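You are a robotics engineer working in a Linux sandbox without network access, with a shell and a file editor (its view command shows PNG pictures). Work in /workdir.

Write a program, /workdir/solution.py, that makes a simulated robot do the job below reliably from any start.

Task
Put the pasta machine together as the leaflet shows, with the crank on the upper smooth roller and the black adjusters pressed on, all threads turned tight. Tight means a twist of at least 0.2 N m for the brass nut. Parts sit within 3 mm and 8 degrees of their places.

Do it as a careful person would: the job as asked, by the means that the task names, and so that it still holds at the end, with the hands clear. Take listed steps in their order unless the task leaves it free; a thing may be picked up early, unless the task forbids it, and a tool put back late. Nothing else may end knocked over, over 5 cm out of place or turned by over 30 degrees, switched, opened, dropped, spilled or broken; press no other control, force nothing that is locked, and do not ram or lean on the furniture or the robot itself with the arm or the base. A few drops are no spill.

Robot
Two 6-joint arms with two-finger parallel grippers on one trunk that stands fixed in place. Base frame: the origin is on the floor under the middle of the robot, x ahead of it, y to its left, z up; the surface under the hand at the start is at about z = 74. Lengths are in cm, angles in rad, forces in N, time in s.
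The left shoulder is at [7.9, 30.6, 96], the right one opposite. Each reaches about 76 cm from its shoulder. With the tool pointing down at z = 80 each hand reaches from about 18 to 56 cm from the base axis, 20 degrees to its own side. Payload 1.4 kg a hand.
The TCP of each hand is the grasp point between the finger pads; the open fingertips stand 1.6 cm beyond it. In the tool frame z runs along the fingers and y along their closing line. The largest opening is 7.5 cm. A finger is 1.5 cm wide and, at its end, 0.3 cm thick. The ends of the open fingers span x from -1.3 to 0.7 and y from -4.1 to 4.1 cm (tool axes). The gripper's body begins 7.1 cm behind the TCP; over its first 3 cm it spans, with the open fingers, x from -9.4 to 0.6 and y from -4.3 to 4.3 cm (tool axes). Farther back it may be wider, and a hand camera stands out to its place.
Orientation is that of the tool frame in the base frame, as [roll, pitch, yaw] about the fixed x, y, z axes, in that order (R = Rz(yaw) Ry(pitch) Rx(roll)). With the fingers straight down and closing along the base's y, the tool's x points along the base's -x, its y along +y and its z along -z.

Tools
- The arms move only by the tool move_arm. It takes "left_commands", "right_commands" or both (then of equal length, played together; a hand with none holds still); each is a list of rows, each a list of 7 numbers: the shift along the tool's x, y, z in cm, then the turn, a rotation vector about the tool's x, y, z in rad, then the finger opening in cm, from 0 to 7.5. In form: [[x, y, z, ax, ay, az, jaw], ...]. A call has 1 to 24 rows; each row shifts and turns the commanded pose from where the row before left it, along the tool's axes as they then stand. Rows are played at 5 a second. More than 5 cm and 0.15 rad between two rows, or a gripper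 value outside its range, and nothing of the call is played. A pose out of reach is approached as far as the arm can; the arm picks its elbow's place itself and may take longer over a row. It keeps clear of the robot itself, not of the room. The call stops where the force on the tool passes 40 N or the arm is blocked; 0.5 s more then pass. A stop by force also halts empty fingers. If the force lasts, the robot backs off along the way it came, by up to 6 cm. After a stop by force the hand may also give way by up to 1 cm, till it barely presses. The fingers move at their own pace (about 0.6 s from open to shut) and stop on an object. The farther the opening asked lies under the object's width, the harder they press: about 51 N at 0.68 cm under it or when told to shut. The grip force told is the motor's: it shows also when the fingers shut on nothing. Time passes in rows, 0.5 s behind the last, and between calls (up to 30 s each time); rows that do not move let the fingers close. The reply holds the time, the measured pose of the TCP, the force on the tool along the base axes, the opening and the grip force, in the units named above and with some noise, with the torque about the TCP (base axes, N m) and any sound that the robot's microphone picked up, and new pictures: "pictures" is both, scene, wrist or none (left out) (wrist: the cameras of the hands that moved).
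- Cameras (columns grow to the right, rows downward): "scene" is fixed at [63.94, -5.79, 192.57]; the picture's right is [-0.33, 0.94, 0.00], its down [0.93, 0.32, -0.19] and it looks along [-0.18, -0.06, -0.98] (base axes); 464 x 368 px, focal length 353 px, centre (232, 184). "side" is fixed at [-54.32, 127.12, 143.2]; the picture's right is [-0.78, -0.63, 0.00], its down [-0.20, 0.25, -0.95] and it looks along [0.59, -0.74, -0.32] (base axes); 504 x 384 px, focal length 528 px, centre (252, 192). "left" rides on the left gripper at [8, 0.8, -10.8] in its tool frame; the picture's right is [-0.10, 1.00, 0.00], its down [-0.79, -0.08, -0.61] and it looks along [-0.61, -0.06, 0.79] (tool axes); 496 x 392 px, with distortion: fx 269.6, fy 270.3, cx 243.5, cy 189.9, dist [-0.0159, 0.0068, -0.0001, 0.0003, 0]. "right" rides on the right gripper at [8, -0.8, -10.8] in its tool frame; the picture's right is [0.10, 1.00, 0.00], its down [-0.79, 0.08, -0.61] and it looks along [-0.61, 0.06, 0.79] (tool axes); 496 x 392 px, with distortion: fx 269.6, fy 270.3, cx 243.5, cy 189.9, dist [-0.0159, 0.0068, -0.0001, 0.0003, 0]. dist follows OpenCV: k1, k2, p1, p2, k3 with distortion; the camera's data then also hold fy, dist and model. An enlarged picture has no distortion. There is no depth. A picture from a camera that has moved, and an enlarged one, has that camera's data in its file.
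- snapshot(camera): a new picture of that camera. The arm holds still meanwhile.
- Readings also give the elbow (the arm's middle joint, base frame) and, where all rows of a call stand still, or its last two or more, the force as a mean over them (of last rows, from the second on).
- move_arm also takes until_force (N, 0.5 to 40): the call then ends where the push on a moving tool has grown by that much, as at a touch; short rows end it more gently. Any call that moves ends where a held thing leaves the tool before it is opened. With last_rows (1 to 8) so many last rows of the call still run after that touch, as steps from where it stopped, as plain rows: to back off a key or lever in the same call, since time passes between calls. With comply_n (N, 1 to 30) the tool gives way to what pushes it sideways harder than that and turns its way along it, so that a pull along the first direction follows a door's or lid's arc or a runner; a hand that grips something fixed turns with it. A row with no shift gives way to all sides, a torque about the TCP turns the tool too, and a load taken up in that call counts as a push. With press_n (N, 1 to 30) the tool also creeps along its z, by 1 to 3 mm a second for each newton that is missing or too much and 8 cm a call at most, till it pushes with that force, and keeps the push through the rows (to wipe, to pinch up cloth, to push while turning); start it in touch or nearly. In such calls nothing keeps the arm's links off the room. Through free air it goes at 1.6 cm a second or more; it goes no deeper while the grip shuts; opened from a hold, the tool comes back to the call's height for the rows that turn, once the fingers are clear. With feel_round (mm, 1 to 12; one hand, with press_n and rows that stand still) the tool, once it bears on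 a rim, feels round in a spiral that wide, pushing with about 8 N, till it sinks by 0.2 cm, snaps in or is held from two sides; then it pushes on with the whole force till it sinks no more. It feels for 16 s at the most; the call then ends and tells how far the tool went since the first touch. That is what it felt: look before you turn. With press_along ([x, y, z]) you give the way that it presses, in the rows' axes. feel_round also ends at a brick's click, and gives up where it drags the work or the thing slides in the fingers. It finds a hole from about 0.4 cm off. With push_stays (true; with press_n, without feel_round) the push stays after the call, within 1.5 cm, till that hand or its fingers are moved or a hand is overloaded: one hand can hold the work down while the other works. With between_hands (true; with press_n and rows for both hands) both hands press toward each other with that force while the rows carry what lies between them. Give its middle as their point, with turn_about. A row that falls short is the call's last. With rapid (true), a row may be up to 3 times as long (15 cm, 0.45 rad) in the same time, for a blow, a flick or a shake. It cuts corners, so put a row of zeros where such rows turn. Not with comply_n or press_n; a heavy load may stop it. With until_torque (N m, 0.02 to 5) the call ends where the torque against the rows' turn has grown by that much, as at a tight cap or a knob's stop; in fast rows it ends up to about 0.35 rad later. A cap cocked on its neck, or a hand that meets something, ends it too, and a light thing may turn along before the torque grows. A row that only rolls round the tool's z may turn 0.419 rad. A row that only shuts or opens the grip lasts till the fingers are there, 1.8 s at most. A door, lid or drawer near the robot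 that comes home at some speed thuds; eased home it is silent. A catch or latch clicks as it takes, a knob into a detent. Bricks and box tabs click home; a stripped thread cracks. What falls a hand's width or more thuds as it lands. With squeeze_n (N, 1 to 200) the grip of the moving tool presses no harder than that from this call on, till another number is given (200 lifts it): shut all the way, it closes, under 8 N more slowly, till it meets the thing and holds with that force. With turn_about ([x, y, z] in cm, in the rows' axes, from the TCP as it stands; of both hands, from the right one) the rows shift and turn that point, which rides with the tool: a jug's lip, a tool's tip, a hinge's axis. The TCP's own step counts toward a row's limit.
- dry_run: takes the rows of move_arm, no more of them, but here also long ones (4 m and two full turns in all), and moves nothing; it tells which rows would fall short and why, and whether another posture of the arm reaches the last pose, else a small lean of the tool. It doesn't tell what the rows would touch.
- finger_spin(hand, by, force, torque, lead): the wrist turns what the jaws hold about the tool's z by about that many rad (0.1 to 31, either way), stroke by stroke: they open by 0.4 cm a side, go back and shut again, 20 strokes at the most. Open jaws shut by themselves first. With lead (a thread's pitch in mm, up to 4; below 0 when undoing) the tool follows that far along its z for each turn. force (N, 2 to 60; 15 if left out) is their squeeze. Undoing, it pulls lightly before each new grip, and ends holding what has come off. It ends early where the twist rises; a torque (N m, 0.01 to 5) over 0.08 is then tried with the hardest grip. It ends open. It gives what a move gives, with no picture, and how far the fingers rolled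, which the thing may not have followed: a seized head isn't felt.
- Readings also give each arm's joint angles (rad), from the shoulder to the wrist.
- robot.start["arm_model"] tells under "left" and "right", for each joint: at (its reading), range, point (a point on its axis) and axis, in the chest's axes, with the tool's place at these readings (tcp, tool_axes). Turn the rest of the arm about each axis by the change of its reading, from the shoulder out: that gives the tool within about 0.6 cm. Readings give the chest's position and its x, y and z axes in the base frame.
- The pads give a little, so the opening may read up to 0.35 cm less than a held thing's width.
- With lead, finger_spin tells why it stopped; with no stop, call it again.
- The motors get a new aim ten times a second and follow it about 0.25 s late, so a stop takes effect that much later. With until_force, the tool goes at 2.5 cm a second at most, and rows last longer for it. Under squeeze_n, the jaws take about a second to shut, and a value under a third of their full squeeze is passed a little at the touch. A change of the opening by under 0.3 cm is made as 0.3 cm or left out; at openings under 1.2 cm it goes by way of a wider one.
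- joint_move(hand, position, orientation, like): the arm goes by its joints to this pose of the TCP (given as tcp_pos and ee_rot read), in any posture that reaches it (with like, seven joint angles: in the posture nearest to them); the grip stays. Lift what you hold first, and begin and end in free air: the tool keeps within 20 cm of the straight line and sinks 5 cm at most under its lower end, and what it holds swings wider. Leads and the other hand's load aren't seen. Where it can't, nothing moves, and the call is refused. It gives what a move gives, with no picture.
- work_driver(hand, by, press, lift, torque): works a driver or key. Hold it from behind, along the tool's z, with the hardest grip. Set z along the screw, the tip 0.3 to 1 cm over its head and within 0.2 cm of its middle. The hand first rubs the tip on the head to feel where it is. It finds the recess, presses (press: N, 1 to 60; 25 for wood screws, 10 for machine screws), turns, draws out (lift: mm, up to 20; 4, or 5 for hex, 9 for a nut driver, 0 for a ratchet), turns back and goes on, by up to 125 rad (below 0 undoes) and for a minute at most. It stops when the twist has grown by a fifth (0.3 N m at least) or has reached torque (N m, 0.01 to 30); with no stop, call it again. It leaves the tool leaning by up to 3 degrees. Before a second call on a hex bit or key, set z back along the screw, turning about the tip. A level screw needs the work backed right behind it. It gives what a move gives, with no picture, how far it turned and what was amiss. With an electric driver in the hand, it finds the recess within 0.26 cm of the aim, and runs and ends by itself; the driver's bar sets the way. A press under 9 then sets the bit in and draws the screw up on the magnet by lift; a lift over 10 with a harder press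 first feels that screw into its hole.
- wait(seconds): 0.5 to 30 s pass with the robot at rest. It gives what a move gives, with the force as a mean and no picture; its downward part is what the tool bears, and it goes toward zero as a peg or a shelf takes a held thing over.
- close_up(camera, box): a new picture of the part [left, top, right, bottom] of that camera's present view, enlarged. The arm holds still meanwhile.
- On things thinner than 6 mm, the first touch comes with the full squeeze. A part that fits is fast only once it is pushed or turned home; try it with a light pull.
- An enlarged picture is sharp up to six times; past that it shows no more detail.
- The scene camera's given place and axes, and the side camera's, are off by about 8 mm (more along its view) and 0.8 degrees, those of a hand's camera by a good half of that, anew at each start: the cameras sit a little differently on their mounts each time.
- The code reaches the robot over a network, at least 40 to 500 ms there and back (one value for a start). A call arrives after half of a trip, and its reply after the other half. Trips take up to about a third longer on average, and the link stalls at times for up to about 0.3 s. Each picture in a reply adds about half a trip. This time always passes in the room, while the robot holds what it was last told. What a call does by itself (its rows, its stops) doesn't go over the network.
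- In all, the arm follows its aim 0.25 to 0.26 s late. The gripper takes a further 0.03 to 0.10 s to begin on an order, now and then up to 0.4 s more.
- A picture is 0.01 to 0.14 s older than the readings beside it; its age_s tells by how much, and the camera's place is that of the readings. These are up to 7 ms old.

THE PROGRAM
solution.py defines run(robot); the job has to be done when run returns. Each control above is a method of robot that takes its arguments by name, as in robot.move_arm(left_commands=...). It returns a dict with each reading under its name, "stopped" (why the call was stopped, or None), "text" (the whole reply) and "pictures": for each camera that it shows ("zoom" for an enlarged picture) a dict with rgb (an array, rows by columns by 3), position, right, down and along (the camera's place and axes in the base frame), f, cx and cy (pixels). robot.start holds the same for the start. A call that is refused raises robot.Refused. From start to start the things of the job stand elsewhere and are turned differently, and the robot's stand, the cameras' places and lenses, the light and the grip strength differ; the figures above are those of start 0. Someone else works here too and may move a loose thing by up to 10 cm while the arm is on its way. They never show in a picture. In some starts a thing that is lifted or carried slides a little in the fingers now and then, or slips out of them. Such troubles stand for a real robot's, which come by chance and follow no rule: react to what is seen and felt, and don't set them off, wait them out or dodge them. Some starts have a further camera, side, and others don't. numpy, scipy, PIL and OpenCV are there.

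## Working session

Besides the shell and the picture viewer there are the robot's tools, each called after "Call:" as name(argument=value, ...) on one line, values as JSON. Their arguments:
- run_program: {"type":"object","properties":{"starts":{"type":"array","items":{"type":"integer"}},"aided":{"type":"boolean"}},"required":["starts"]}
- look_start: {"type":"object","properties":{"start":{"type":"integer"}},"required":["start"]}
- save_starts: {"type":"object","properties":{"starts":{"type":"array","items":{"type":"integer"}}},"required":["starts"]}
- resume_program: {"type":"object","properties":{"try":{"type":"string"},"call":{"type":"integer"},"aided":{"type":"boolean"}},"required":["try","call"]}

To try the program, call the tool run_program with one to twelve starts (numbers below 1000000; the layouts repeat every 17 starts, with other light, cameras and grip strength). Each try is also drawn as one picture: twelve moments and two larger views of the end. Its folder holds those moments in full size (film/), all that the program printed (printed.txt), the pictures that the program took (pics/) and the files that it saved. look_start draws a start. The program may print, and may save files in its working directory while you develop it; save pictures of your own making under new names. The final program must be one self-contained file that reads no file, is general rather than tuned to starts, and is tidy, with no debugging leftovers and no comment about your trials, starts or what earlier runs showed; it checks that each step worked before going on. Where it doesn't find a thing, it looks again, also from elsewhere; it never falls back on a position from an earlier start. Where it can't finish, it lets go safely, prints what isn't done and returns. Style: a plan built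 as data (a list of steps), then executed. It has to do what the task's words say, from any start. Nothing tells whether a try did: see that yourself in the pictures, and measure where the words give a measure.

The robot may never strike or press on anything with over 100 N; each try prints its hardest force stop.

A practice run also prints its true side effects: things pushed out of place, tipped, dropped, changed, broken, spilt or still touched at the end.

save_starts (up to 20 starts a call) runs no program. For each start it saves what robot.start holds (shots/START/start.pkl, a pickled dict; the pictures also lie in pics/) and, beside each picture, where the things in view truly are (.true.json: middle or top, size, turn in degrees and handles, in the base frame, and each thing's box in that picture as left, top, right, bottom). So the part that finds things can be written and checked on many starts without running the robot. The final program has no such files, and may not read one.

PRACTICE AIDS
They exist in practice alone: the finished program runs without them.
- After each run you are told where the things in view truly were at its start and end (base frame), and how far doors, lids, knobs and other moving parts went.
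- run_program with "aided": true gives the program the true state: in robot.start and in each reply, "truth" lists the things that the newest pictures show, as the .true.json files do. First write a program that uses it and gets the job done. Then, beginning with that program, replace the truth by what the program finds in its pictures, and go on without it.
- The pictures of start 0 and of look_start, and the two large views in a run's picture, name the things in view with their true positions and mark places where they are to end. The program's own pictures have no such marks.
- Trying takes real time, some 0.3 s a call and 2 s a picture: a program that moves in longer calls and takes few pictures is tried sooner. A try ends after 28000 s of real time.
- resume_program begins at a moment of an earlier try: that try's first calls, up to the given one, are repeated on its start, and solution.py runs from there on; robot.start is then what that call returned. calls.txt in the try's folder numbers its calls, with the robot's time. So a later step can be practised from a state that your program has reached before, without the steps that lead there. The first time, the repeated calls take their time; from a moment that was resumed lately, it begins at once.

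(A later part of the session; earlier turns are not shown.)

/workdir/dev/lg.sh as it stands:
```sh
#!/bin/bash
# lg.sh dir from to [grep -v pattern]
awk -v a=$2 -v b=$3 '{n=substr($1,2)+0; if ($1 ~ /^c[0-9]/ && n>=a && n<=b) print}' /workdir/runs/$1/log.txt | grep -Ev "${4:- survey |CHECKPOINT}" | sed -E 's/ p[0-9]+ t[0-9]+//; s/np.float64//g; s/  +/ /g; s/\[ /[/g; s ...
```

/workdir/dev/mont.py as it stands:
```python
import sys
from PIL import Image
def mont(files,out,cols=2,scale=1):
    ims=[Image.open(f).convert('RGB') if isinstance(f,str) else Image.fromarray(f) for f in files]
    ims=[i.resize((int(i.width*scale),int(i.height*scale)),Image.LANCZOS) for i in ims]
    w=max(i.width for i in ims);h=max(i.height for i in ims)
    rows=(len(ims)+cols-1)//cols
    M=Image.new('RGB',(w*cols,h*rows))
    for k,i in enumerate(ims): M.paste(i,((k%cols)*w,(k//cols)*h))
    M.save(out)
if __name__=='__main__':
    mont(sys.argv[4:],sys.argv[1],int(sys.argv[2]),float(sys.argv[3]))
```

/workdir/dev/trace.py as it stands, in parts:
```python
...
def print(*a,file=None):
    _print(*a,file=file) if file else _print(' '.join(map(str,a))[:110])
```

```bash
cd /workdir; ls runs/064_start120 | head -60; cat /tmp/v.py; cat dev/lib.py; bash dev/lg.sh 064_start120 280 400 "move|sight|held" | cut -c1-220 | head -60
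```

```text
calls.txt
film
film.png
log.txt
ov
pics
printed.txt
rec.pkl
solution.py
state_134.pkl
state_17.pkl
state_181.pkl
state_210.pkl
state_239.pkl
state_262.pkl
state_314.pkl
state_372.pkl
state_450.pkl
state_46.pkl
view_1001.pkl
view_1016.pkl
view_1170.pkl
view_1185.pkl
view_1200.pkl
view_169.pkl
view_17.pkl
view_292.pkl
view_394.pkl
view_479.pkl
view_502.pkl
view_534.pkl
view_632.pkl
view_647.pkl
view_662.pkl
view_810.pkl
view_825.pkl
view_840.pkl
view_986.pkl
import pickle,cv2,sys,numpy as np
d=pickle.load(open(sys.argv[1],'rb')); im=cv2.imdecode(d['rgb'],1)[:,:,::-1]; print(im.shape)
cv2.imwrite('/tmp/v.jpg',cv2.resize(im,None,fx=float(sys.argv[2]),fy=float(sys.argv[2]),interpolation=cv2.INTER_AREA))
import glob,pickle,json,sys,os
for _f in sorted(glob.glob(os.environ.get('SRC','/workdir/src')+'/*.py')):
    exec(compile(open(_f).read(),_f,'exec'),globals())
np.set_printoptions(precision=3,suppress=True,linewidth=170)
from mont import mont
from PIL import Image
def start(s): return pickle.load(open(f'/workdir/shots/{s}/start.pkl','rb'))
def truth(s):
    T={}
    for f in glob.glob(f'/workdir/shots/{s%17}/pics/*.true.json'):
        for t in json.load(open(f))['things']: T[(t['name'],tuple(t['centre']))]=t
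    return [T[k] for k in sorted(T)]
def loadpic(f):
    d=json.load(open(f[:-4]+'.json')); d['rgb']=np.array(Image.open(f).convert('RGB')); return d
def overlay(v,bodies,scale=2,crop=None,gain=1.0):
    im=cv2.resize(np.clip(v.rgb*float(gain),0,255).astype(np.uint8),None,fx=scale,fy=scale,interpolation=cv2.INTER_CUBIC)
    bl=Solids((b.shape,b.T) for b in bodies)
    for b in bodies:
        if not b.matched: continue
        e=v.visible(b.shape,b.T,bl,most=3000)
        for p in (v.project(apply(b.T,e[:,:3]))+.5)*scale-.5:
            cv2.circle(im,(int(p[0]*8),int(p[1]*8)),8,(0,255,255),-1,cv2.LINE_AA,3)
    return im
def rectify(v,T,xr,yr,ppc=40,gain=1.0,grid=1):
    """plane z=0 of T; x to the right, y up"""
    xs=np.arange(xr[0],xr[1],1/ppc); ys=np.arange(yr[1],yr[0],-1/ppc)
    P=np.stack([*np.meshgrid(xs,ys),np.zeros((len(ys),len(xs)))],-1)
    im=cv2.remap(np.clip(v.rgb*float(gain),0,255).astype(np.uint8),v.project(apply(T,P)).astype(np.float32),None,cv2.INTER_CUBIC)
    o=im.copy()
    for x in np.arange(math.ceil(xr[0]),xr[1],grid):
        u=int(round((x-xr[0])*ppc)); cv2.line(o,(u,0),(u,im.shape[0]),(0,255,255),1); cv2.putText(im,'%g'%x,(u+2,12),0,.4,(255,255,0))
    for y in np.arange(math.ceil(yr[0]),yr[1],grid):
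        u=int(round((yr[1]-y)*ppc)); cv2.line(o,(0,u),(im.shape[1],u),(0,255,255),1); cv2.putText(im,'%g'%y,(2,u-2),0,.4,(255,255,0))
    return cv2.addWeighted(im,.75,o,.25,0)
def save(im,f='/tmp/a.png'): Image.fromarray(im).save(f)
import inspect
from scipy.spatial import cKDTree
pz=lambda x,y,z,a: pose((x,y,z),rot(EZ*a*DEG))
def coarse(v,bodies,reach=130,blur=5,rolls=(-4,-2,0,2,4),depths=(-1.5,0,1.5),top=5,sd=(1,3)):
    T0=v.T; c=[]; bl=Solids((b.shape,b.T) for b in bodies)
    for ro in rolls:
        for dz in depths:
            v.T=T0@pose((0,0,dz),rot(EZ*ro*DEG)); P=[];N=[]
            for b in bodies:
                e=v.visible(b.shape,b.T,bl,150); p,n=v.normals(apply(b.T,e[:,:3]),e[:,3:]@b.T[:3,:3].T); P.append(p);N.append(n)
            sh,sc=v.slide(np.vstack(P),np.vstack(N),reach,blur); k=sc.argmax(); m=np.vstack(P).mean(0)
            a,b_=unit(v.rays(m)),unit(v.rays(m+sh[k])); c.append((sc[k],nudge(v.T,np.r_[0,0,0,np.cross(b_,a)])))
    best=None
    for s,T in sorted(c,key=lambda x:-x[0])[:top]:
        v.T=T; cam=Unknown(T0,spread(*sd)); cam.T=T; fit([(v,cam)],bodies,(12,8,6,4,3,3,2)); su=np.mean([b.support for b in bodies])
        if best is None or su>best[0]: best=(su,cam)
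    v.T=best[1].T; return best
def dimfit(make,items,free=None,fixed=(),iters=8,sd=0.3,init={},**kw):
    """items: (view,cam,T)"""
    th={k:p.default for k,p in inspect.signature(make).parameters.items() if isinstance(p.default,float)}; th.update(init)
    free=[k for k in (free or th) if k not in fixed]; th0=dict(th)
    for it in range(iters):
        S=make(**th,**kw); SS=[make(**{**th,k:th[k]+1e-4},**kw) for k in free]; n=len(free); N=n+6*len(items)
        H=np.zeros((N,N)); g=np.zeros(N); H[:n,:n]=np.eye(n)/sd**2; g[:n]=-np.array([th[k]-th0[k] for k in free])/sd**2
        reach=[10,8,8,6,5,4,3,3,3,3,3,3][it]
        for i,(v,cam,T) in enumerate(items):
            b=Body(S,T); e=v.visible(S,T,Solids([(S,T)]),2000); eye=apply(inv(T),v.T[:3,3])
            r,c,J=edge_rows(v,cam,b,e,reach,[cam]); px,nr=v.normals(apply(T,e[:,:3]),e[:,3:]@T[:3,:3].T)
            A=np.zeros((len(e),N)); A[:,n+6*i:n+6*i+6]=J
            for j,S2 in enumerate(SS):
                c2=S2.contour(eye); d,ix=cKDTree(c2).query(e); A[:,j]=((v.project(apply(T,c2[ix,:3]))-px)*nr).sum(1)/1e-4*(d<1e-3)
            w=c/(1+(r/(reach*.5))**2)**2/4; H+=A.T@(A*w[:,None]); g+=A.T@(w*r); s=slice(n+6*i,n+6*i+6); H[s,s]+=cam.info; g[s]-=cam.info@cam.offset
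        st=np.linalg.solve(H,g); cov=np.linalg.inv(H)
        for j,k in enumerate(free): th[k]+=st[j]
        for i,(v,cam,T) in enumerate(items): cam.T=nudge(cam.T,st[n+6*i:n+6*i+6],cam.pivot); v.T=cam.T
    print(make.__name__,', '.join('%s=%.2f(%.0f)'%(k,th[k],100*cov[j,j]**.5) for j,k in enumerate(free)))
    return make(**th,**kw)
def true_pose(t):
    """part origin pose from a truth entry (tilt ignored)"""
    T=pz(*t['centre'],t['yaw']); n=t['name']
    if 'base' in n: return T@shift(1.8,0,-6.6)
    if 'roller' in n: return T@shift(-.55)
    return T@shift(0,0,-t['size'][2]/2)
def trace(*a): print(*a)
def record(*a): pass
def recs(d,kind=None):
    out=[]
    with open(d+'/rec.pkl','rb') as f:
        while True:
            try: out.append(pickle.load(f))
            except Exception: break
    return [r[1:] for r in out if r[0]==kind] if kind else out
def restore(robot,f):
    class U(pickle.Unpickler):
        def persistent_load(s,n): return robot if n=='ROBOT' else eval(n)
    return U(open(f,'rb')).load()
def checkpoint(*a): pass
def sview(s,paints=True):
    pic,tl=pickle.load(open(glob.glob(f'/workdir/runs/01[12]_start{s}/tiles.pkl')[0],'rb'))
    v=View(stitch(pic,[z for _,z in tl]),pickle.load(open(f'/workdir/dev/data/cam{s}.pkl','rb')))
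    return add_paints(v,74) if paints else v
def snap(*a): pass
def record_view(*a): pass
def loadsnap(f):
    d=pickle.load(open(f,'rb')); v=View.__new__(View); v.rgb=cv2.imdecode(d['rgb'],1); v.f,v.c,v.size,v.T=d['f'],d['c'],d['size'],d['T']; v.stated=v.T; v.maps={}; v.paints=None
    def sh(n):
        if isinstance(n,str): return eval(n)
        s=Shape(); s.solid_list=n; return s.finish()
    return v,[Body(sh(n),T,matched=m) for n,T,m in d['bodies']]
def loadview(f,level=74):
    d=pickle.load(open(f,'rb')); v=View.__new__(View); v.__dict__.update(d); v.rgb=cv2.imdecode(d['rgb'],1); return add_paints(v,level)
def views(run): return sorted(glob.glob(f'/workdir/runs/{run}/view_*.pkl'),key=lambda f:int(f.split('_')[-1][:-4]))
c292 survey gear guard [([65.0, 33.8, 79.4], -100, (.79))]
c292 survey side frame []
c292 survey ribbed roller [([45.2, 44.7, 77.6], -102, (.86)), ([45.5, 45.1, 76.1], -102, (.84))]
c292 survey smooth roller [([39.2, 46.5, 76.0], -102, (.93))]
c292 survey top bar [([65.1, -6.3, 75.7], -80, (.91)), ([34.0, -13.0, 75.8], -109, (.83))]
c292 survey crank [([42.8, -37.3, 75.0], -150, (.82))]
c292 survey slide block [([42.9, -27.0, 75.0], 31, (.86)), ([30.3, 14.4, 75.0], 76, (.82)), ([39.2, 30.0, 75.0], 148, (.77)), ([45.3, 30.0, 75.0], 30, (.66))]
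c292 survey brass nut [([61.4, -28.3, 75.0], 0, (.91)), ([34.5, -26.9, 75.0], 0, (.82))]
c292 survey adjuster [([51.4, -37.1, 75.2], 86, (.76)), ([49.8, -29.6, 75.2], 0, (.65))]
c292 survey roller rack [([42.3, 46.3, 75.5], 78, (.79))]
c292 survey frame rack [([54.3, -17.5, 74.8], 4, (.78))]
c292 survey bar rack [([36.5, -15.8, 74.6], 77, (.92))]
c292 STEP fit the lower ribbed roller
c296 rivals [((.97), .97, .0, 0)]
c296 thing ribbed roller score .85 [.07 .47 -1.37] turn .5 [45.25 45.14 76.22]
c296 pick left ribbed roller off 1.46 .5 room .46 margin .87
c299 closing [.14 -.02 -.1]
c305 approach room [.02 2.95] [.06 .06] [.09 -.09 7.89] [-.34 -1.53 -.53]
c314 measure ribbed roller support .83 seen 156 [0. -0. .14] [0. -.07 -.01]
c314 CHECKPOINT 8 real 502 cpu 65
c314 STEP fit the upper smooth roller
c317 rivals [((1.09), 1.0, .0, 0)]
c317 thing smooth roller score .96 [-.18 .25 .46] turn .9 [39.04 46.78 76.46]
c317 pick left smooth roller off .56 .9 room 1.04 margin .83
c319 closing [.07 .15 -.04]
c325 approach room [.72 2.95] [.15 .15] [.37 .09 5.42] [-0. -1.28 .32]
c328 in touch [.28 .09 3.84] [.99 .69 -.08]
c333 in touch [.42 .23 3.84] [1.58 .78 -.38]
c336 in touch [-.34 0. 3.23] [1.21 .19 -0.]
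c339 in touch [-.2 .03 2.78] [1.14 .99 -.13]
c349 measure smooth roller support .82 seen 165 [-0. .01 .27] [0. .4 -.07]
c361 measure smooth roller support .80 seen 160 [-0. .04 .32] [0. .23 .25]
c372 measure smooth roller support .73 seen 169 [0. .04 .2] [-0. .11 .57]
c372 CHECKPOINT 9 real 625 cpu 72
c372 STEP fit the upper ribbed roller
c375 rivals [((.16), .13, .0, 0), ((.15), .06, .0, 0), ((.2), .0, .0, 0), ((.12), .06, .0, 0)]
c375 thing ribbed roller score .13 [5.42 1.82 1.31] turn 3.8 [50.96 46.92 77.42]
c377 rivals [((.09), .0, (.36), 0), ((.28), .0, .0, 0), ((.1), .1, .0, 0), ((.14), .0, .0, 0)]
c377 thing ribbed roller score .26 [3.46 -2.06 2.48] turn 6.8 [49. 43.03 78.6]
c377 TROUBLE the ribbed roller is not where it was 
c394 survey gear guard [([65.1, 33.7, 79.4], -101, (.79))]
c394 survey side frame []
c394 survey ribbed roller [([48.9, 19.6, 76.2], -99, (.93))]
c394 survey smooth roller []
c394 survey top bar [([65.1, -6.4, 75.7], -80, (.91)), ([34.0, -13.0, 75.7], -109, (.83))]
c394 survey crank [([42.8, -37.3, 75.0], -150, (.81))]
c394 survey slide block [([42.9, -27.1, 75.0], 31, (.86)), ([30.3, 14.3, 75.0], 76, (.82)), ([39.3, 30.0, 75.0], 148, (.78)), ([45.4, 30.0, 75.0], 30, (.65))]
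c394 survey brass nut [([61.4, -28.4, 74.9], 0, (.93)), ([34.5, -26.9, 74.9], 0, (.87))]
c394 survey adjuster [([51.4, -37.2, 75.1], 87, (.77)), ([35.3, -4.7, 75.1], 74, (.65))]
c394 survey roller rack [([42.4, 46.3, 75.5], 78, (.77))]
c394 survey frame rack [([54.3, -17.5, 74.8], 3, (.77))]
c394 survey bar rack [([36.5, -15.8, 74.6], 77, (.91))]
c394 STEP fit the upper ribbed roller
c397 rivals [((.82), .83, .0, 0), ((.37), .6, .0, 0), ((.69), .89, .0, 0)]
c397 thing ribbed roller score .77 [-.53 .57 2.43] turn 10.8 [48.38 20.18 78.6]
c397 pick left ribbed roller off 2.35 10.8 room 2.95 margin .40
c400 rivals [((1.09), 1.0, .0, 0), ((.73), 1.0, .0, 0), ((.61), .59, .0, 0)]
c400 thing ribbed roller score .99 [.03 .04 .18] turn 3.9 [48.41 20.22 78.78]
c400 pick left ribbed roller off .17 3.9 room 2.67 margin .57
```

```bash
cd /workdir; cat src/c_shape.py | sed -n 1,188p
```

```text
# ---------------------------------------------------------------- shapes: solids and the edges a camera sees

TABLE, STEEL, WHITE, BLACK, BRASS, RED, WOOD = range(7)
AXIS_FRAME = [np.roll(np.eye(3), -(k + 1), axis=1) for k in range(3)]


class Shape:
    """A rigid body as boxes and cylinders (for hiding and clearance), sampled edges (for matching) and spots of paint.

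    The paint shows by rise above its spots, whichever side of the body is up."""

    def __init__(self, spacing=0.2, rise=0.0):
        self.spacing, self.rise = spacing, rise
        self.solid_list, self.edge_list, self.cones, self.spot_list = [], [], [], []

    def tint(self, paint, x=0.0, y=0.0, z=0.0):
        """A grid of points at which pictures show this paint."""
        grid = np.stack(np.meshgrid(x, y, z, paint), -1).reshape(-1, 4)
        self.spot_list.append(grid.astype(float))
        return self

    def block(self, x, y, z):
        low, high = np.array([x, y, z], float).T
        self.solid_list.append((pose((low + high) / 2), np.abs(high - low) / 2, False))
        return self

    def line(self, a, b, n1, n2, count=None, soft=False):
        """An edge between faces with these normals; a soft (rounded) one shows only against the background."""
        a, b = np.array(a, float), np.array(b, float)
        count = count or max(1, round(np.linalg.norm(b - a) / self.spacing))
        s = (np.arange(count)[:, None] + 0.5) / count
        rest = np.tile(np.concatenate([unit(b - a), unit(n1), unit(n2), [soft]]), (count, 1))
        self.edge_list.append(np.hstack([a + s * (b - a), rest]))
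        return self

    def prism(self, axis, outline, low, high, caps=(True, True), sides=True, soft=False):
        """Edges of a counter-clockwise outline drawn out along an axis."""
        F = AXIS_FRAME[axis]
        points = np.array(outline, float)
        after = np.roll(points, -1, 0)
        normals = [F @ (d[1], -d[0], 0) for d in unit(after - points)]
        for i, (a, b) in enumerate(zip(points, after)):
            for level, sign, shown in zip((low, high), (-1, 1), caps):
                if shown:
                    self.line(F @ (*a, level), F @ (*b, level), normals[i], sign * F[:, 2], soft=soft)
            if sides:
                self.line(F @ (*a, low), F @ (*a, high), normals[i - 1], normals[i], soft=soft)
        return self

    def box(self, x, y, z, **which):
        self.prism(2, [(x[0], y[0]), (x[1], y[0]), (x[1], y[1]), (x[0], y[1])], *z, **which)
        return self.block(x, y, z)

    def stake(self, x, y, z, bevel):
        """An upright box with bevelled lower edges and no upper ones."""
        rim = np.array([(x[0], y[0]), (x[1], y[0]), (x[1], y[1]), (x[0], y[1])])
        sole = rim + bevel * np.sign(rim.mean(0) - rim)
        for k, side in enumerate((-EY, EX, EY, -EX)):
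            self.line((*rim[k], z[0] + bevel), (*rim[k - 3], z[0] + bevel), side, side - EZ)
            self.line((*sole[k], z[0]), (*sole[k - 3], z[0]), side - EZ, -EZ)
        return self.box(x, y, (z[0] + bevel, z[1]), caps=(False, False)).block(sole[:2, 0], sole[1:3, 1], z)

    def circle(self, axis, centre, level, radius, n1=(0, 1), n2=(1, 0), soft=False):
        """A rim; the normals of its two faces are given as (radial, axial)."""
        F = AXIS_FRAME[axis]
        count = max(14, round(6 * radius / self.spacing))
        a = np.arange(count) * 2 * math.pi / count
        radial = np.outer(np.cos(a), F[:, 0]) + np.outer(np.sin(a), F[:, 1])
        faces = [unit(n[0] * radial + n[1] * F[:, 2]) for n in (n1, n2)]
        self.edge_list.append(np.hstack([F @ (*centre, level) + radius * radial, np.cross(F[:, 2], radial), *faces,
                                         np.full((count, 1), soft)]))
        return self

    def rod(self, axis, centre, low, high, radius, rims=(True, True), outline=True, bevel=0.0):
        F = AXIS_FRAME[axis]
        self.solid_list.append((pose(F @ (*centre, (low + high) / 2), F), np.array([radius, radius, (high - low) / 2]), True))
        if outline:
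            self.cones.append((F @ (*centre, low + bevel), F @ (*centre, high - bevel), radius))
        for level, sign, shown in zip((low, high), (-1, 1), rims):
            if shown and bevel:
                self.circle(axis, centre, level, radius - bevel, (0, sign), (1, sign))
                self.circle(axis, centre, level - sign * bevel, radius, (1, sign), (1, 0))
            elif shown:
                self.circle(axis, centre, level, radius, (0, sign))
        return self

    def hole(self, axis, centre, level, radius, sign=1):
        return self.circle(axis, centre, level, radius, (0, sign), (0, sign))

    def finish(self):
        self.edges = np.vstack(self.edge_list) if self.edge_list else np.zeros((0, 13))
        spots = np.vstack(self.spot_list or [np.zeros((0, 4))])
        self.spots, self.paints = spots[:, :3], spots[:, 3].astype(int)
        self.frames = np.array([s[0] for s in self.solid_list])
        self.halves = np.array([s[1] for s in self.solid_list])
        self.round = np.array([s[2] for s in self.solid_list])
        ring = np.arange(12) * math.pi / 6
        corners = np.array([(x, y, z) for x in (-1, 1) for y in (-1, 1) for z in (-1, 1)])
        barrel = np.array([(math.cos(a), math.sin(a), z) for a in ring for z in (-1, 1)])
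        self.hulls = [apply(T, (barrel if is_round else corners) * half) for T, half, is_round in self.solid_list]
        self.corners = np.vstack(self.hulls)
        self.centre = (self.corners.min(0) + self.corners.max(0)) / 2
        self.radius = float(np.linalg.norm(self.corners - self.centre, axis=1).max())
        self.outline, self.skin = self.surface(1.5), self.surface(min(0.5, self.radius / 4))
        return self

    def surface(self, spacing):
        """Points over the solids, close enough together for clearance checks."""
        points = []
        for T, half, is_round in self.solid_list:
            grid = np.stack(np.meshgrid(*(np.linspace(-1, 1, 1 + min(20, math.ceil(2 * h / spacing))) for h in half)), -1).reshape(-1, 3)
            grid = grid[np.abs(grid).max(1) == 1]
            if is_round:
                grid[:, :2] /= np.maximum(1, np.hypot(grid[:, :1], grid[:, 1:2]))
            points.append(apply(T, grid * half))
        points = np.vstack(points)
        return points[np.unique(np.round(points / (0.6 * spacing)), axis=0, return_index=True)[1]]

    def contour(self, eye):
        """Points and directions of the edges that face an eye at this place (in the shape's own frame)."""
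        sight = unit(eye - self.edges[:, :3])
        facing = np.stack([(sight * self.edges[:, k:k + 3]).sum(1) for k in (6, 9)])
        found = [self.edges[(facing.max(0) > 0.08) & ((facing.min(0) < 0.05) | (self.edges[:, 12] == 0)), :6]]
        for a, b, radius in self.cones:
            along = unit(b - a)
            across = eye - a - along * ((eye - a) @ along)
            far = np.linalg.norm(across)
            if far > 1.5 * radius:
                count = max(2, round(np.linalg.norm(b - a) / self.spacing))
                axis = a + (np.arange(count)[:, None] + 0.5) / count * (b - a)
                cos = radius / far
                for sign in (-1, 1):
                    offset = radius * (cos * across + sign * math.sqrt(1 - cos * cos) * np.cross(along, across)) / far
                    found.append(np.hstack([axis + offset, np.tile(along, (count, 1))]))
        return np.vstack(found)


class Solids:
    """The solids of several placed shapes, for line-of-sight and distance questions."""

    def __init__(self, placed):
        placed = list(placed)
        self.frames = np.concatenate([T @ shape.frames for shape, T in placed] or [np.zeros((0, 4, 4))])
        self.halves = np.concatenate([shape.halves for shape, _ in placed] or [np.zeros((0, 3))])
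        self.round = np.concatenate([shape.round for shape, _ in placed] or [np.zeros(0, bool)])
        self.size = np.linalg.norm(self.halves, axis=1)

    def hidden(self, eye, points, slack=0.12):
        """Which of the points lie behind a solid as seen from the eye."""
        rays = points - eye
        length = np.linalg.norm(rays, axis=1)
        rays = rays / length[:, None]
        offset = self.frames[:, :3, 3] - eye
        depth = offset @ rays.T
        near = (offset ** 2).sum(1)[:, None] - depth ** 2 < self.size[:, None] ** 2
        solid, ray = np.nonzero(near & (depth - self.size[:, None] < length))
        R = self.frames[solid, :3, :3]
        o, d = np.einsum("nij,ni->nj", R, -offset[solid]), np.einsum("nij,ni->nj", R, rays[ray])
        half = np.maximum(self.halves[solid] - 0.03, 0.01)
        d[np.abs(d) < 1e-9] = 1e-9
        t1, t2 = (-half - o) / d, (half - o) / d
        enter, leave = np.minimum(t1, t2).max(1), np.maximum(t1, t2).min(1)
        a, b = (d[:, :2] ** 2).sum(1), (o[:, :2] * d[:, :2]).sum(1)
        root = b * b - a * ((o[:, :2] ** 2).sum(1) - half[:, 0] ** 2)
        is_round, spread = self.round[solid], np.sqrt(np.maximum(root, 0))
        enter = np.where(is_round, np.maximum(enter, (-b - spread) / a), enter)
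        leave = np.where(is_round, np.minimum(leave, (-b + spread) / a), leave)
        out = np.zeros(len(points), bool)
        out[ray[(enter < leave) & (leave > 0) & (enter < length[ray] - slack)]] = True
        return out

    def distance(self, points, within=4.0):
        """Signed distance from each point to the nearest solid, capped at `within`."""
        out = np.full(len(points), float(within))
        if not len(points):
            return out
        low, high = points.min(0) - within, points.max(0) + within
        extent = np.einsum("nij,nj->ni", np.abs(self.frames[:, :3, :3]), self.halves)
        first, last = self.frames[:, :3, 3] - extent, self.frames[:, :3, 3] + extent
        for k in np.flatnonzero((first < high).all(1) & (last > low).all(1)):
            q = np.abs((points - self.frames[k, :3, 3]) @ self.frames[k, :3, :3])
            if self.round[k]:
                q = np.stack([np.hypot(q[:, 0], q[:, 1]), q[:, 2]], 1) - self.halves[k, 1:]
            else:
                q = q - self.halves[k]
            outside = np.maximum(q, 0)
            out = np.minimum(out, np.sqrt(np.einsum("ij,ij->i", outside, outside)) + np.minimum(q.max(1), 0))
        return out
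```

```bash
cd /workdir; python3 - <<'E'
import pickle,cv2,numpy as np
d=pickle.load(open('runs/064_start120/view_292.pkl','rb')); im=cv2.imdecode(d['rgb'],1)[:,:,::-1]; print(im.shape)
h,w=im.shape[:2]
cv2.imwrite('/tmp/v.jpg',cv2.resize(im,None,fx=900/w,fy=900/w,interpolation=cv2.INTER_AREA))
E
bash dev/lg.sh 064_start120 262 292 "move|sight" | cut -c1-220 | head -20; sed -n 1,117p src/d_parts.py | grep -n "def roller_shape" -A22
```

```text
(1254, 1581, 3)
c262 measure smooth roller support .91 seen 136 [.01 -0. .05] [0. .15 .06]
c262 CHECKPOINT 7 real 421 cpu 49
c262 STEP fit the lower ribbed roller
c265 rivals [((.93), .9, .0, 0)]
c265 thing ribbed roller score .82 [-.45 .11 1.41] turn .8 [32.38 47.94 77.62]
c265 pick left ribbed roller off 1.49 .8 room 2.13 margin .90
c267 closing [-.01 .07 -.05]
c271 held ribbed roller support .77 seen 149 [.14 .05 .19] [-.22 4.3 .75] width 2.54
c272 TEXT ['stopped in row 16 (left hand): the held thing left the tool; the commanded pose is now the measured one'] None
c272 stopped left stopped in row 16 (left hand): the held thing left the tool; the commanded pose is now the measured one
c273 LOST ribbed roller [44. 5.88 95.01]
c273 TROUBLE the ribbed roller slipped out of the fingers 
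c292 survey gear guard [([65.0, 33.8, 79.4], -100, (.79))]
c292 survey side frame []
c292 survey ribbed roller [([45.2, 44.7, 77.6], -102, (.86)), ([45.5, 45.1, 76.1], -102, (.84))]
c292 survey smooth roller [([39.2, 46.5, 76.0], -102, (.93))]
c292 survey top bar [([65.1, -6.3, 75.7], -80, (.91)), ([34.0, -13.0, 75.8], -109, (.83))]
c292 survey crank [([42.8, -37.3, 75.0], -150, (.82))]
c292 survey slide block [([42.9, -27.0, 75.0], 31, (.86)), ([30.3, 14.4, 75.0], 76, (.82)), ([39.2, 30.0, 75.0], 148, (.77)), ([45.3, 30.0, 75.0], 30, (.66))]
c292 survey brass nut [([61.4, -28.3, 75.0], 0, (.91)), ([34.5, -26.9, 75.0], 0, (.82))]
31:def roller_shape(ribbed, body=7.5, radius=1.25, bevel=0.2, axle=0.58, tip=11.2, gear_a=-10.08, gear_b=-9.25, gear_r=1.3):
32-    """Origin at the middle of the drum; x toward the plain end."""
33-    s = Shape(0.2).rod(0, (0, 0), -body, body, radius, bevel=bevel)
34-    s.rod(0, (0, 0), body, tip, axle, (False, True)).rod(0, (0, 0), gear_b, -body, axle, (False, False))
35-    s.rod(0, (0, 0), gear_a, gear_b, gear_r, (False, False), False).hole(0, (0, 0), gear_a, axle - 0.04, -1)
36-    for level, sign in ((gear_a + 0.08, -1), (gear_b, 1)):
37-        s.circle(0, (0, 0), level, gear_r - 0.1, (0, sign), (1, 0.5 * sign), soft=True)
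38-    s.tint(BRASS if ribbed else STEEL, (-6, -3.6, -1.2, 1.2, 3.6, 6), (-0.4, 0.4)).tint(STEEL, (-8.3, 8.5, 10))
39-    return s.tint(BLACK, -9.7, (-0.7, 0, 0.7), (-0.5, 0.5)).finish()
40-
41-
42-def block_shape(long=1.2, inner=0.72, waist=0.6, wide=0.95, tall=2.0, under=1.0, foot=0.7, bevel=0.15):
43-    """Origin under the middle; x across the frame that it straddles."""
44-    half = [(long, -wide), (long, wide), (inner, wide), (inner, waist)]
45-    half += [(-x, y) for x, y in half[:1:-1]]
46-    outline = half + [(-x, -y) for x, y in half]
47-    s = Shape(0.08, rise=0.7).prism(2, outline, under, tall, (False, True), False).block((-long, long), (-waist, waist), (under, tall))
48-    s.stake((-foot, foot), (-waist, waist), (0, under), bevel)
49-    for x in ((-long, -inner), (inner, long)):
50-        s.stake(x, (-wide, wide), (under - bevel, tall), bevel)
51-    return s.tint(WHITE, (-0.8, 0, 0.8), (-0.3, 0.3), tall - s.rise).finish()
52-
53-
```

View /tmp/v.jpg

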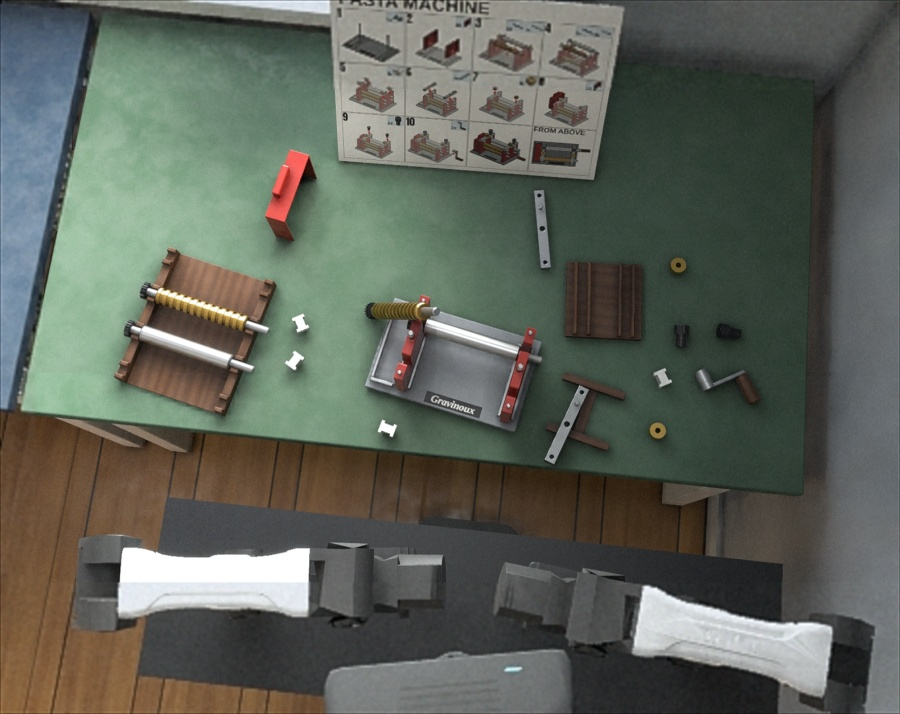

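```bash
cd /workdir; grep -n "rests\|rest_of" src/*.py | cut -c1-200; cat src/l_plan.py
```

```text
src/c_tground.py:42:        """The pose, about the same for this eye, in which a shape rests on what is under it."""
src/f_find.py:140:def sweep(view, kind, rests, middle, level, reach):
src/f_find.py:146:    for number, rest in rests:
src/f_find.py:173:    """Fits a thing that rests in about this way on whatever is under it."""
src/f_find.py:174:    cov = kind.rest_of(T).spread(T, sideways, yaw) + spread((0, 0, 0.3), (5, 5, 0)) * relief.bears(kind.shape, T) + more
src/f_find.py:208:    rests = list(enumerate(kind.rests if every_rest else kind.rests[:1]))
src/f_find.py:215:        middle = view.on_level((np.array([x, y]) + 0.5) * shrink, level + apply(kind.rests[0].T, shape.centre)[2])
src/f_find.py:217:        guesses = [g for g in sweep(view, kind, rests, middle, level, max(1.2, 0.85 * shape.radius))[:2 + len(rests)] if g[0] > 0.3]
src/f_find.py:222:        if best is not None and kind.rest_of(best.T).turns > 4:
src/g_kinds.py:52:    def __init__(self, name, shape, girth, rests, grips=(), axis=EZ, order=1, weight=0.2, sure=0.65):
src/g_kinds.py:56:        self.rests = [Rest(shape, **rest) for rest in rests]
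src/g_kinds.py:59:    def rest_of(self, T):
src/g_kinds.py:60:        return max(self.rests, key=lambda rest: (rest.T @ self.twins)[:, 2, :3].dot(T[2, :3]).max())
src/g_kinds.py:64:        ups = (self.rest_of(T).T @ self.twins)[:, 2, :3] @ T[:3, :3].T
src/j_world.py:206:                    if kind.rest_of(anew.T) is not kind.rest_of(thing.T) and np.linalg.norm(anew.centre - thing.centre) < 0.8:
src/j_world.py:219:        for every_rest in (False, True)[:len(kind.rests) + (kind in self.fallen)]:
src/j_world.py:223:                more = [s for s in more if s.score > 0.6 or kind in self.fallen or not (every_rest and kind.rest_of(s.T).fee)]
src/j_world.py:230:                things[-1].cov = sighting.cov + kind.rest_of(sighting.T).spread(sighting.T, 0.35, 1.0)
src/j_world.py:326:        if kind.rest_of(thing.T).turns > 4:
src/j_world.py:328:        wobbly = thing.fell or shape.radius < 2.5 and kind.rest_of(thing.T).fee > 0
src/j_world.py:330:            for rest in enumerate(kind.rests):
src/j_world.py:332:                           for _, _, T in sweep(view, kind, [rest], thing.centre, level, 2.5)[:2 + (len(kind.rests) == 1)]]
src/j_world.py:334:        trace("rivals", [(round(rating(s), 2), round(s.paint, 2), round(sunk(s), 2), kind.rests.index(kind.rest_of(s.T))) for s in [best] + rivals])
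src/l_plan.py:116:    usual = [rest for k, rest in enumerate(thing.kind.rests) if not (k and rest.fee)]
src/l_plan.py:117:    for rest in usual if thing.kind.rest_of(thing.T) in usual else thing.kind.rests:
src/m_seat.py:120:        """A part that rests on a gate is at a known height; seen from above, that tells its distance from the camera."""
src/m_seat.py:209:        """A part that has sunk lower than it rests on a gate, and meets no force, is held up only by its sideways strain."""
# ---------------------------------------------------------------- choosing hands, grips and places to regrip

STAND_OFF, RELEASE = 4.5, 0.6


class Station:
    """A place of a part, the way by which it comes or leaves, and what each hand's grips cost there.

    With a holder, the only grip is the one that this arm has on the part."""

    def __init__(self, world, thing, T, way=(0, 0, 2.5), final=False, watched=False, most_lean=math.pi, holder=None, fee=0.0):
        kind = thing.kind
        self.world, self.thing, self.way, self.final, self.watched, self.fee = world, thing, np.array(way, float), final, watched, fee
        self.grips = [Grip(inv(holder.grasp), holder.width, holder.gripped.slack, 0.0, holder.gripped.poor, None)] if holder else kind.grips
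        self.poses = world.raised(kind.shape, kind.levelled(T)) @ kind.twins[::max(1, len(kind.twins) // 36)]
        self.tools = self.poses[:, None] @ np.array([g.T for g in self.grips])
        flat = self.tools.reshape(-1, 4, 4)
        lean = np.arccos(np.clip(-flat[:, :3, 2] @ unit(way), -1, 1))
        self.openings = np.array([g.width + (RELEASE if final else g.slack) for g in self.grips])
        openings = np.tile(self.openings, len(self.poses))
        self.costs = np.full((2, len(flat)), np.inf)
        for h, arm in enumerate(world.arms.values()):
            chosen, margin = np.flatnonzero((flat[:, 2, 2] < 0.1) & (lean < most_lean) & (holder in (None, arm))), np.inf
            chosen = chosen[arm.lowest(flat[chosen], openings[chosen]) > world.level + 0.05]
            if watched:
                chosen = chosen[world.shows_machine(arm, flat[chosen] + pose(way) - np.eye(4))]
            for stage in (np.eye(4), shift(z=-STAND_OFF), None):
                tools = flat[chosen] + pose(way) - np.eye(4) if stage is None else flat[chosen] @ stage
                q, here, _ = arm.kin.solve(tools)
                margin = np.minimum(margin, here)
                good = margin > 0.02
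                chosen, margin, q = chosen[good], margin[good], q[good]
            stretch = np.maximum(0, 1.15 - q[:, 2]) ** 2 * (40 if final else 10)
            grazing = np.maximum(0, 0.42 - flat[chosen, 2, :3] @ unit(arm.mount[:3, 3])) ** 2 * 20 * kind.shape.radius * watched
            self.costs[h, chosen] = 0.35 / (margin + 0.02) + 0.6 * (q[:, 4] - QUARTER) ** 2 + 0.6 * lean[chosen] ** 2 + stretch + grazing
            for tool in [tool for hand, tool in world.letdowns if hand is arm]:
                unlike = np.linalg.norm(flat[:, :3, 3] - tool[:3, 3], axis=1) / 2 + np.linalg.norm(flat[:, :3, :3] - tool[:3, :3], axis=(1, 2))
                self.costs[h] += 8 * np.exp(-unlike ** 2)
        self.costs = self.costs.reshape(2, *self.tools.shape[:2]) + [np.inf if final and g.poor else 0 for g in self.grips]
        self.checked = np.zeros(self.costs.shape, bool)

    @property
    def best(self):
        """The cost of each hand and grip, with the part in its handiest turn."""
        return self.costs.min(1).ravel()

    def check(self, solids, entries):
        """Adds the price of tight room, or rules out what would touch something, for (hand, twin, grip) entries."""
        for h, opening in {(h, self.openings[g]) for h, _, g in entries}:
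            t, g = np.array([(t, g) for hand, t, g in entries if hand == h and self.openings[g] == opening]).T
            tools, arm = self.tools[t, g], self.world.arms[HANDS[h]]
            room = clearance(self.world, arm, tools, opening, solids)
            free = np.flatnonzero(room > 0.03)
            for share in (0.25, 0.6, 1.0) * bool(len(free)):
                backed, lifted = tools[free] @ shift(z=-share * STAND_OFF), tools[free] + pose(share * self.way) - np.eye(4)
                room[free] = np.minimum.reduce([room[free], clearance(self.world, arm, backed, opening, solids),
                                                clearance(self.world, arm, lifted, opening - RELEASE, solids)])
            eyes = (tools @ shift(z=-STAND_OFF) @ arm.mount)[:, :3, 3]
            blind = solids.hidden(apply(self.poses[0], self.thing.shape.centre), eyes) & (not self.final)
            self.costs[h, t, g] += np.where(room > 0.03, 0.6 / (np.maximum(room, 0) + 0.1) + 6 * blind, np.inf)
            self.checked[h, t, g] = True

    def confirm(self, solids, column):
        """Checks one hand and grip; tells whether its cost stands."""
        h, g = divmod(column, len(self.grips))
        t = self.costs[h, :, g].argmin()
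        if self.checked[h, t, g]:
            above = lambda T: moved(T, self.way)
            if self.watched and not self.world.sees_machine(self.world.arms[HANDS[h]], above(self.tools[t, g]), self.thing.shape,
                                                            above(self.poses[t]), self.grips[g].width):
                self.costs[h, t, g] = np.inf
            return bool(np.isfinite(self.costs[h, t, g]))
        open_ones = np.argwhere(np.isfinite(self.costs) & ~self.checked)
        order = np.argsort(self.costs[tuple(open_ones.T)] - 100 * ((open_ones[:, 0] == h) & (open_ones[:, 2] == g)))
        self.check(solids, open_ones[order[:40]].tolist())
        return False

    def least_cost(self, solids):
        """The cost of the best grip that works here."""
        prices = np.tile([g.cost for g in self.grips], 2)
        while np.isfinite(self.best.min()) and not self.confirm(solids, (self.best + prices).argmin()):
            pass
        return (self.best + prices).min()

    def is_open(self, solids):
        return np.isfinite(self.least_cost(solids))

    def choice(self, column):
        """The arm, the part's pose and the grip."""
        h, g = divmod(column, len(self.grips))
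        return self.world.arms[HANDS[h]], self.poses[self.costs[h, :, g].argmin()], self.grips[g]


class Floor(Chart):
    """For each point of the table, how far it is from all that stands there and from the table's edge."""

    def __init__(self, world, placed, reserved=()):
        free = np.zeros(self.SIZE, np.uint8)
        self.paint(free, world.outline, 1)
        for points in [apply(T, hull) for shape, T in placed for hull in shape.hulls] + list(reserved):
            self.paint(free, points, 0)
        self.free = ndimage.distance_transform_edt(free) * self.CELL

    def room(self, points):
        return self.read(self.free, points)


def free_spots(world, thing, spared=(), **options):
    """Stations on free patches of the table, in each way of resting and in many headings."""
    floor = Floor(world, world.placed([thing]), spared)
    grid = np.array([(x, y, 0) for x in np.arange(23, 60, 1.5) for y in np.arange(-48, 48.1, 1.5)])
    areas = np.digitize(grid[:, 1], (-25, -10, 0, 10, 25)) + 6 * (grid[:, 0] > 42)
    reach = np.min([np.linalg.norm(grid[:, :2] - arm.kin.root[:2], axis=1) for arm in world.arms.values()], 0)
    brink = 0.12 * np.maximum(0, 9 + 0.6 * thing.shape.radius - world.inland(grid)) ** 2
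    spots = []
    usual = [rest for k, rest in enumerate(thing.kind.rests) if not (k and rest.fee)]
    for rest in usual if thing.kind.rest_of(thing.T) in usual else thing.kind.rests:
        for yaw in np.arange(max(1, round(rest.turns / DEG / 30))) * 30 * DEG:
            T = turn(EZ, yaw) @ rest.down
            T = moved(T, (*-apply(T, thing.shape.centre)[:2], world.level))
            room = floor.room(grid[:, None] + apply(T, thing.shape.outline)).min(1)
            fees = np.where(room > 1.6, 4 / np.minimum(room + 1e-3, 6) + 0.03 * np.abs(reach - 38) + brink, np.inf)
            for area in range(12):
                k = np.where(areas == area, fees, np.inf).argmin()
                if areas[k] == area and np.isfinite(fees[k]):
                    spots.append(Station(world, thing, moved(T, grid[k]), fee=fees[k] + rest.fee, **options))
    return spots


def cheapest_chain(start, spots, goals, solids, hop=5.0):
    """Hops (from, column, to) that take a part from the start to a goal, by way of spots on the table if need be."""
    prices = np.tile([g.cost for g in start.grips], 2)
    stations = spots + goals
    table = np.array([s.best for s in stations])
    fees = np.array([s.fee for s in stations]) + hop
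    for _ in range(400):
        leave, trail, best = (start.best + prices)[None], [], (np.inf, None)
        for _ in range(4 if spots else 1):
            origin, cheapest = leave.argmin(0), leave.min(0)
            arrive = table + cheapest + fees[:, None]
            trail.append((origin, arrive.argmin(1)))
            total = arrive.min(1)
            k = len(spots) + total[len(spots):].argmin()
            if total[k] < best[0]:
                best = (total[k], k, len(trail))
            leave = total[:len(spots), None] + table[:len(spots)] + prices
        if best[1] is None:
            return None
        chain, k = [], best[1]
        for depth in reversed(range(best[2])):
            column = trail[depth][1][k]
            before = trail[depth][0][column]
            chain.insert(0, (stations[before] if depth else start, column, stations[k]))
            k = before
        sure = [s.confirm(solids, column) for a, column, b in chain for s in (a, b)]
        if all(sure):
            return chain
        for _, _, s in chain:
            table[stations.index(s)] = s.best
    return None


def plan_move(world, thing, goals, spared=()):
    """The hops for a loose thing; goals of None stands for any free spot."""
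    solids = world.obstacles([thing])
    start = Station(world, thing, thing.T)
    if not start.is_open(solids):
        return None
    if goals is None:
        return cheapest_chain(start, [], free_spots(world, thing, world.reserved() + list(spared)), solids)
    return cheapest_chain(start, [], goals, solids) or cheapest_chain(start, free_spots(world, thing), goals, solids)


def handiest(stations, solids):
    """The part's pose at the cheapest open one of these stations, or None."""
    while stations:
        station = min(stations, key=lambda s: s.best.min() + s.fee)
        if not np.isfinite(station.best.min()):
            break
        if station.confirm(solids, station.best.argmin()):
            return station.choice(station.best.argmin())[1]
    return None


def blocker_of(world, thing):
    """A part that keeps the hands from this one, or None."""
    near = sorted((t for t in world.loose() if t is not thing and t.kind.grips and t.shifts < 3), key=lambda t: np.linalg.norm(t.centre - thing.centre))
    is_open = lambda t, gone: Station(world, t, t.T).is_open(world.obstacles([t, *gone]))
    for count in (1, 2, 3):
        for group in itertools.combinations(near[:5], count):
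            if is_open(thing, group):
                return next((t for t in group if is_open(t, ())), None)
    return None
```

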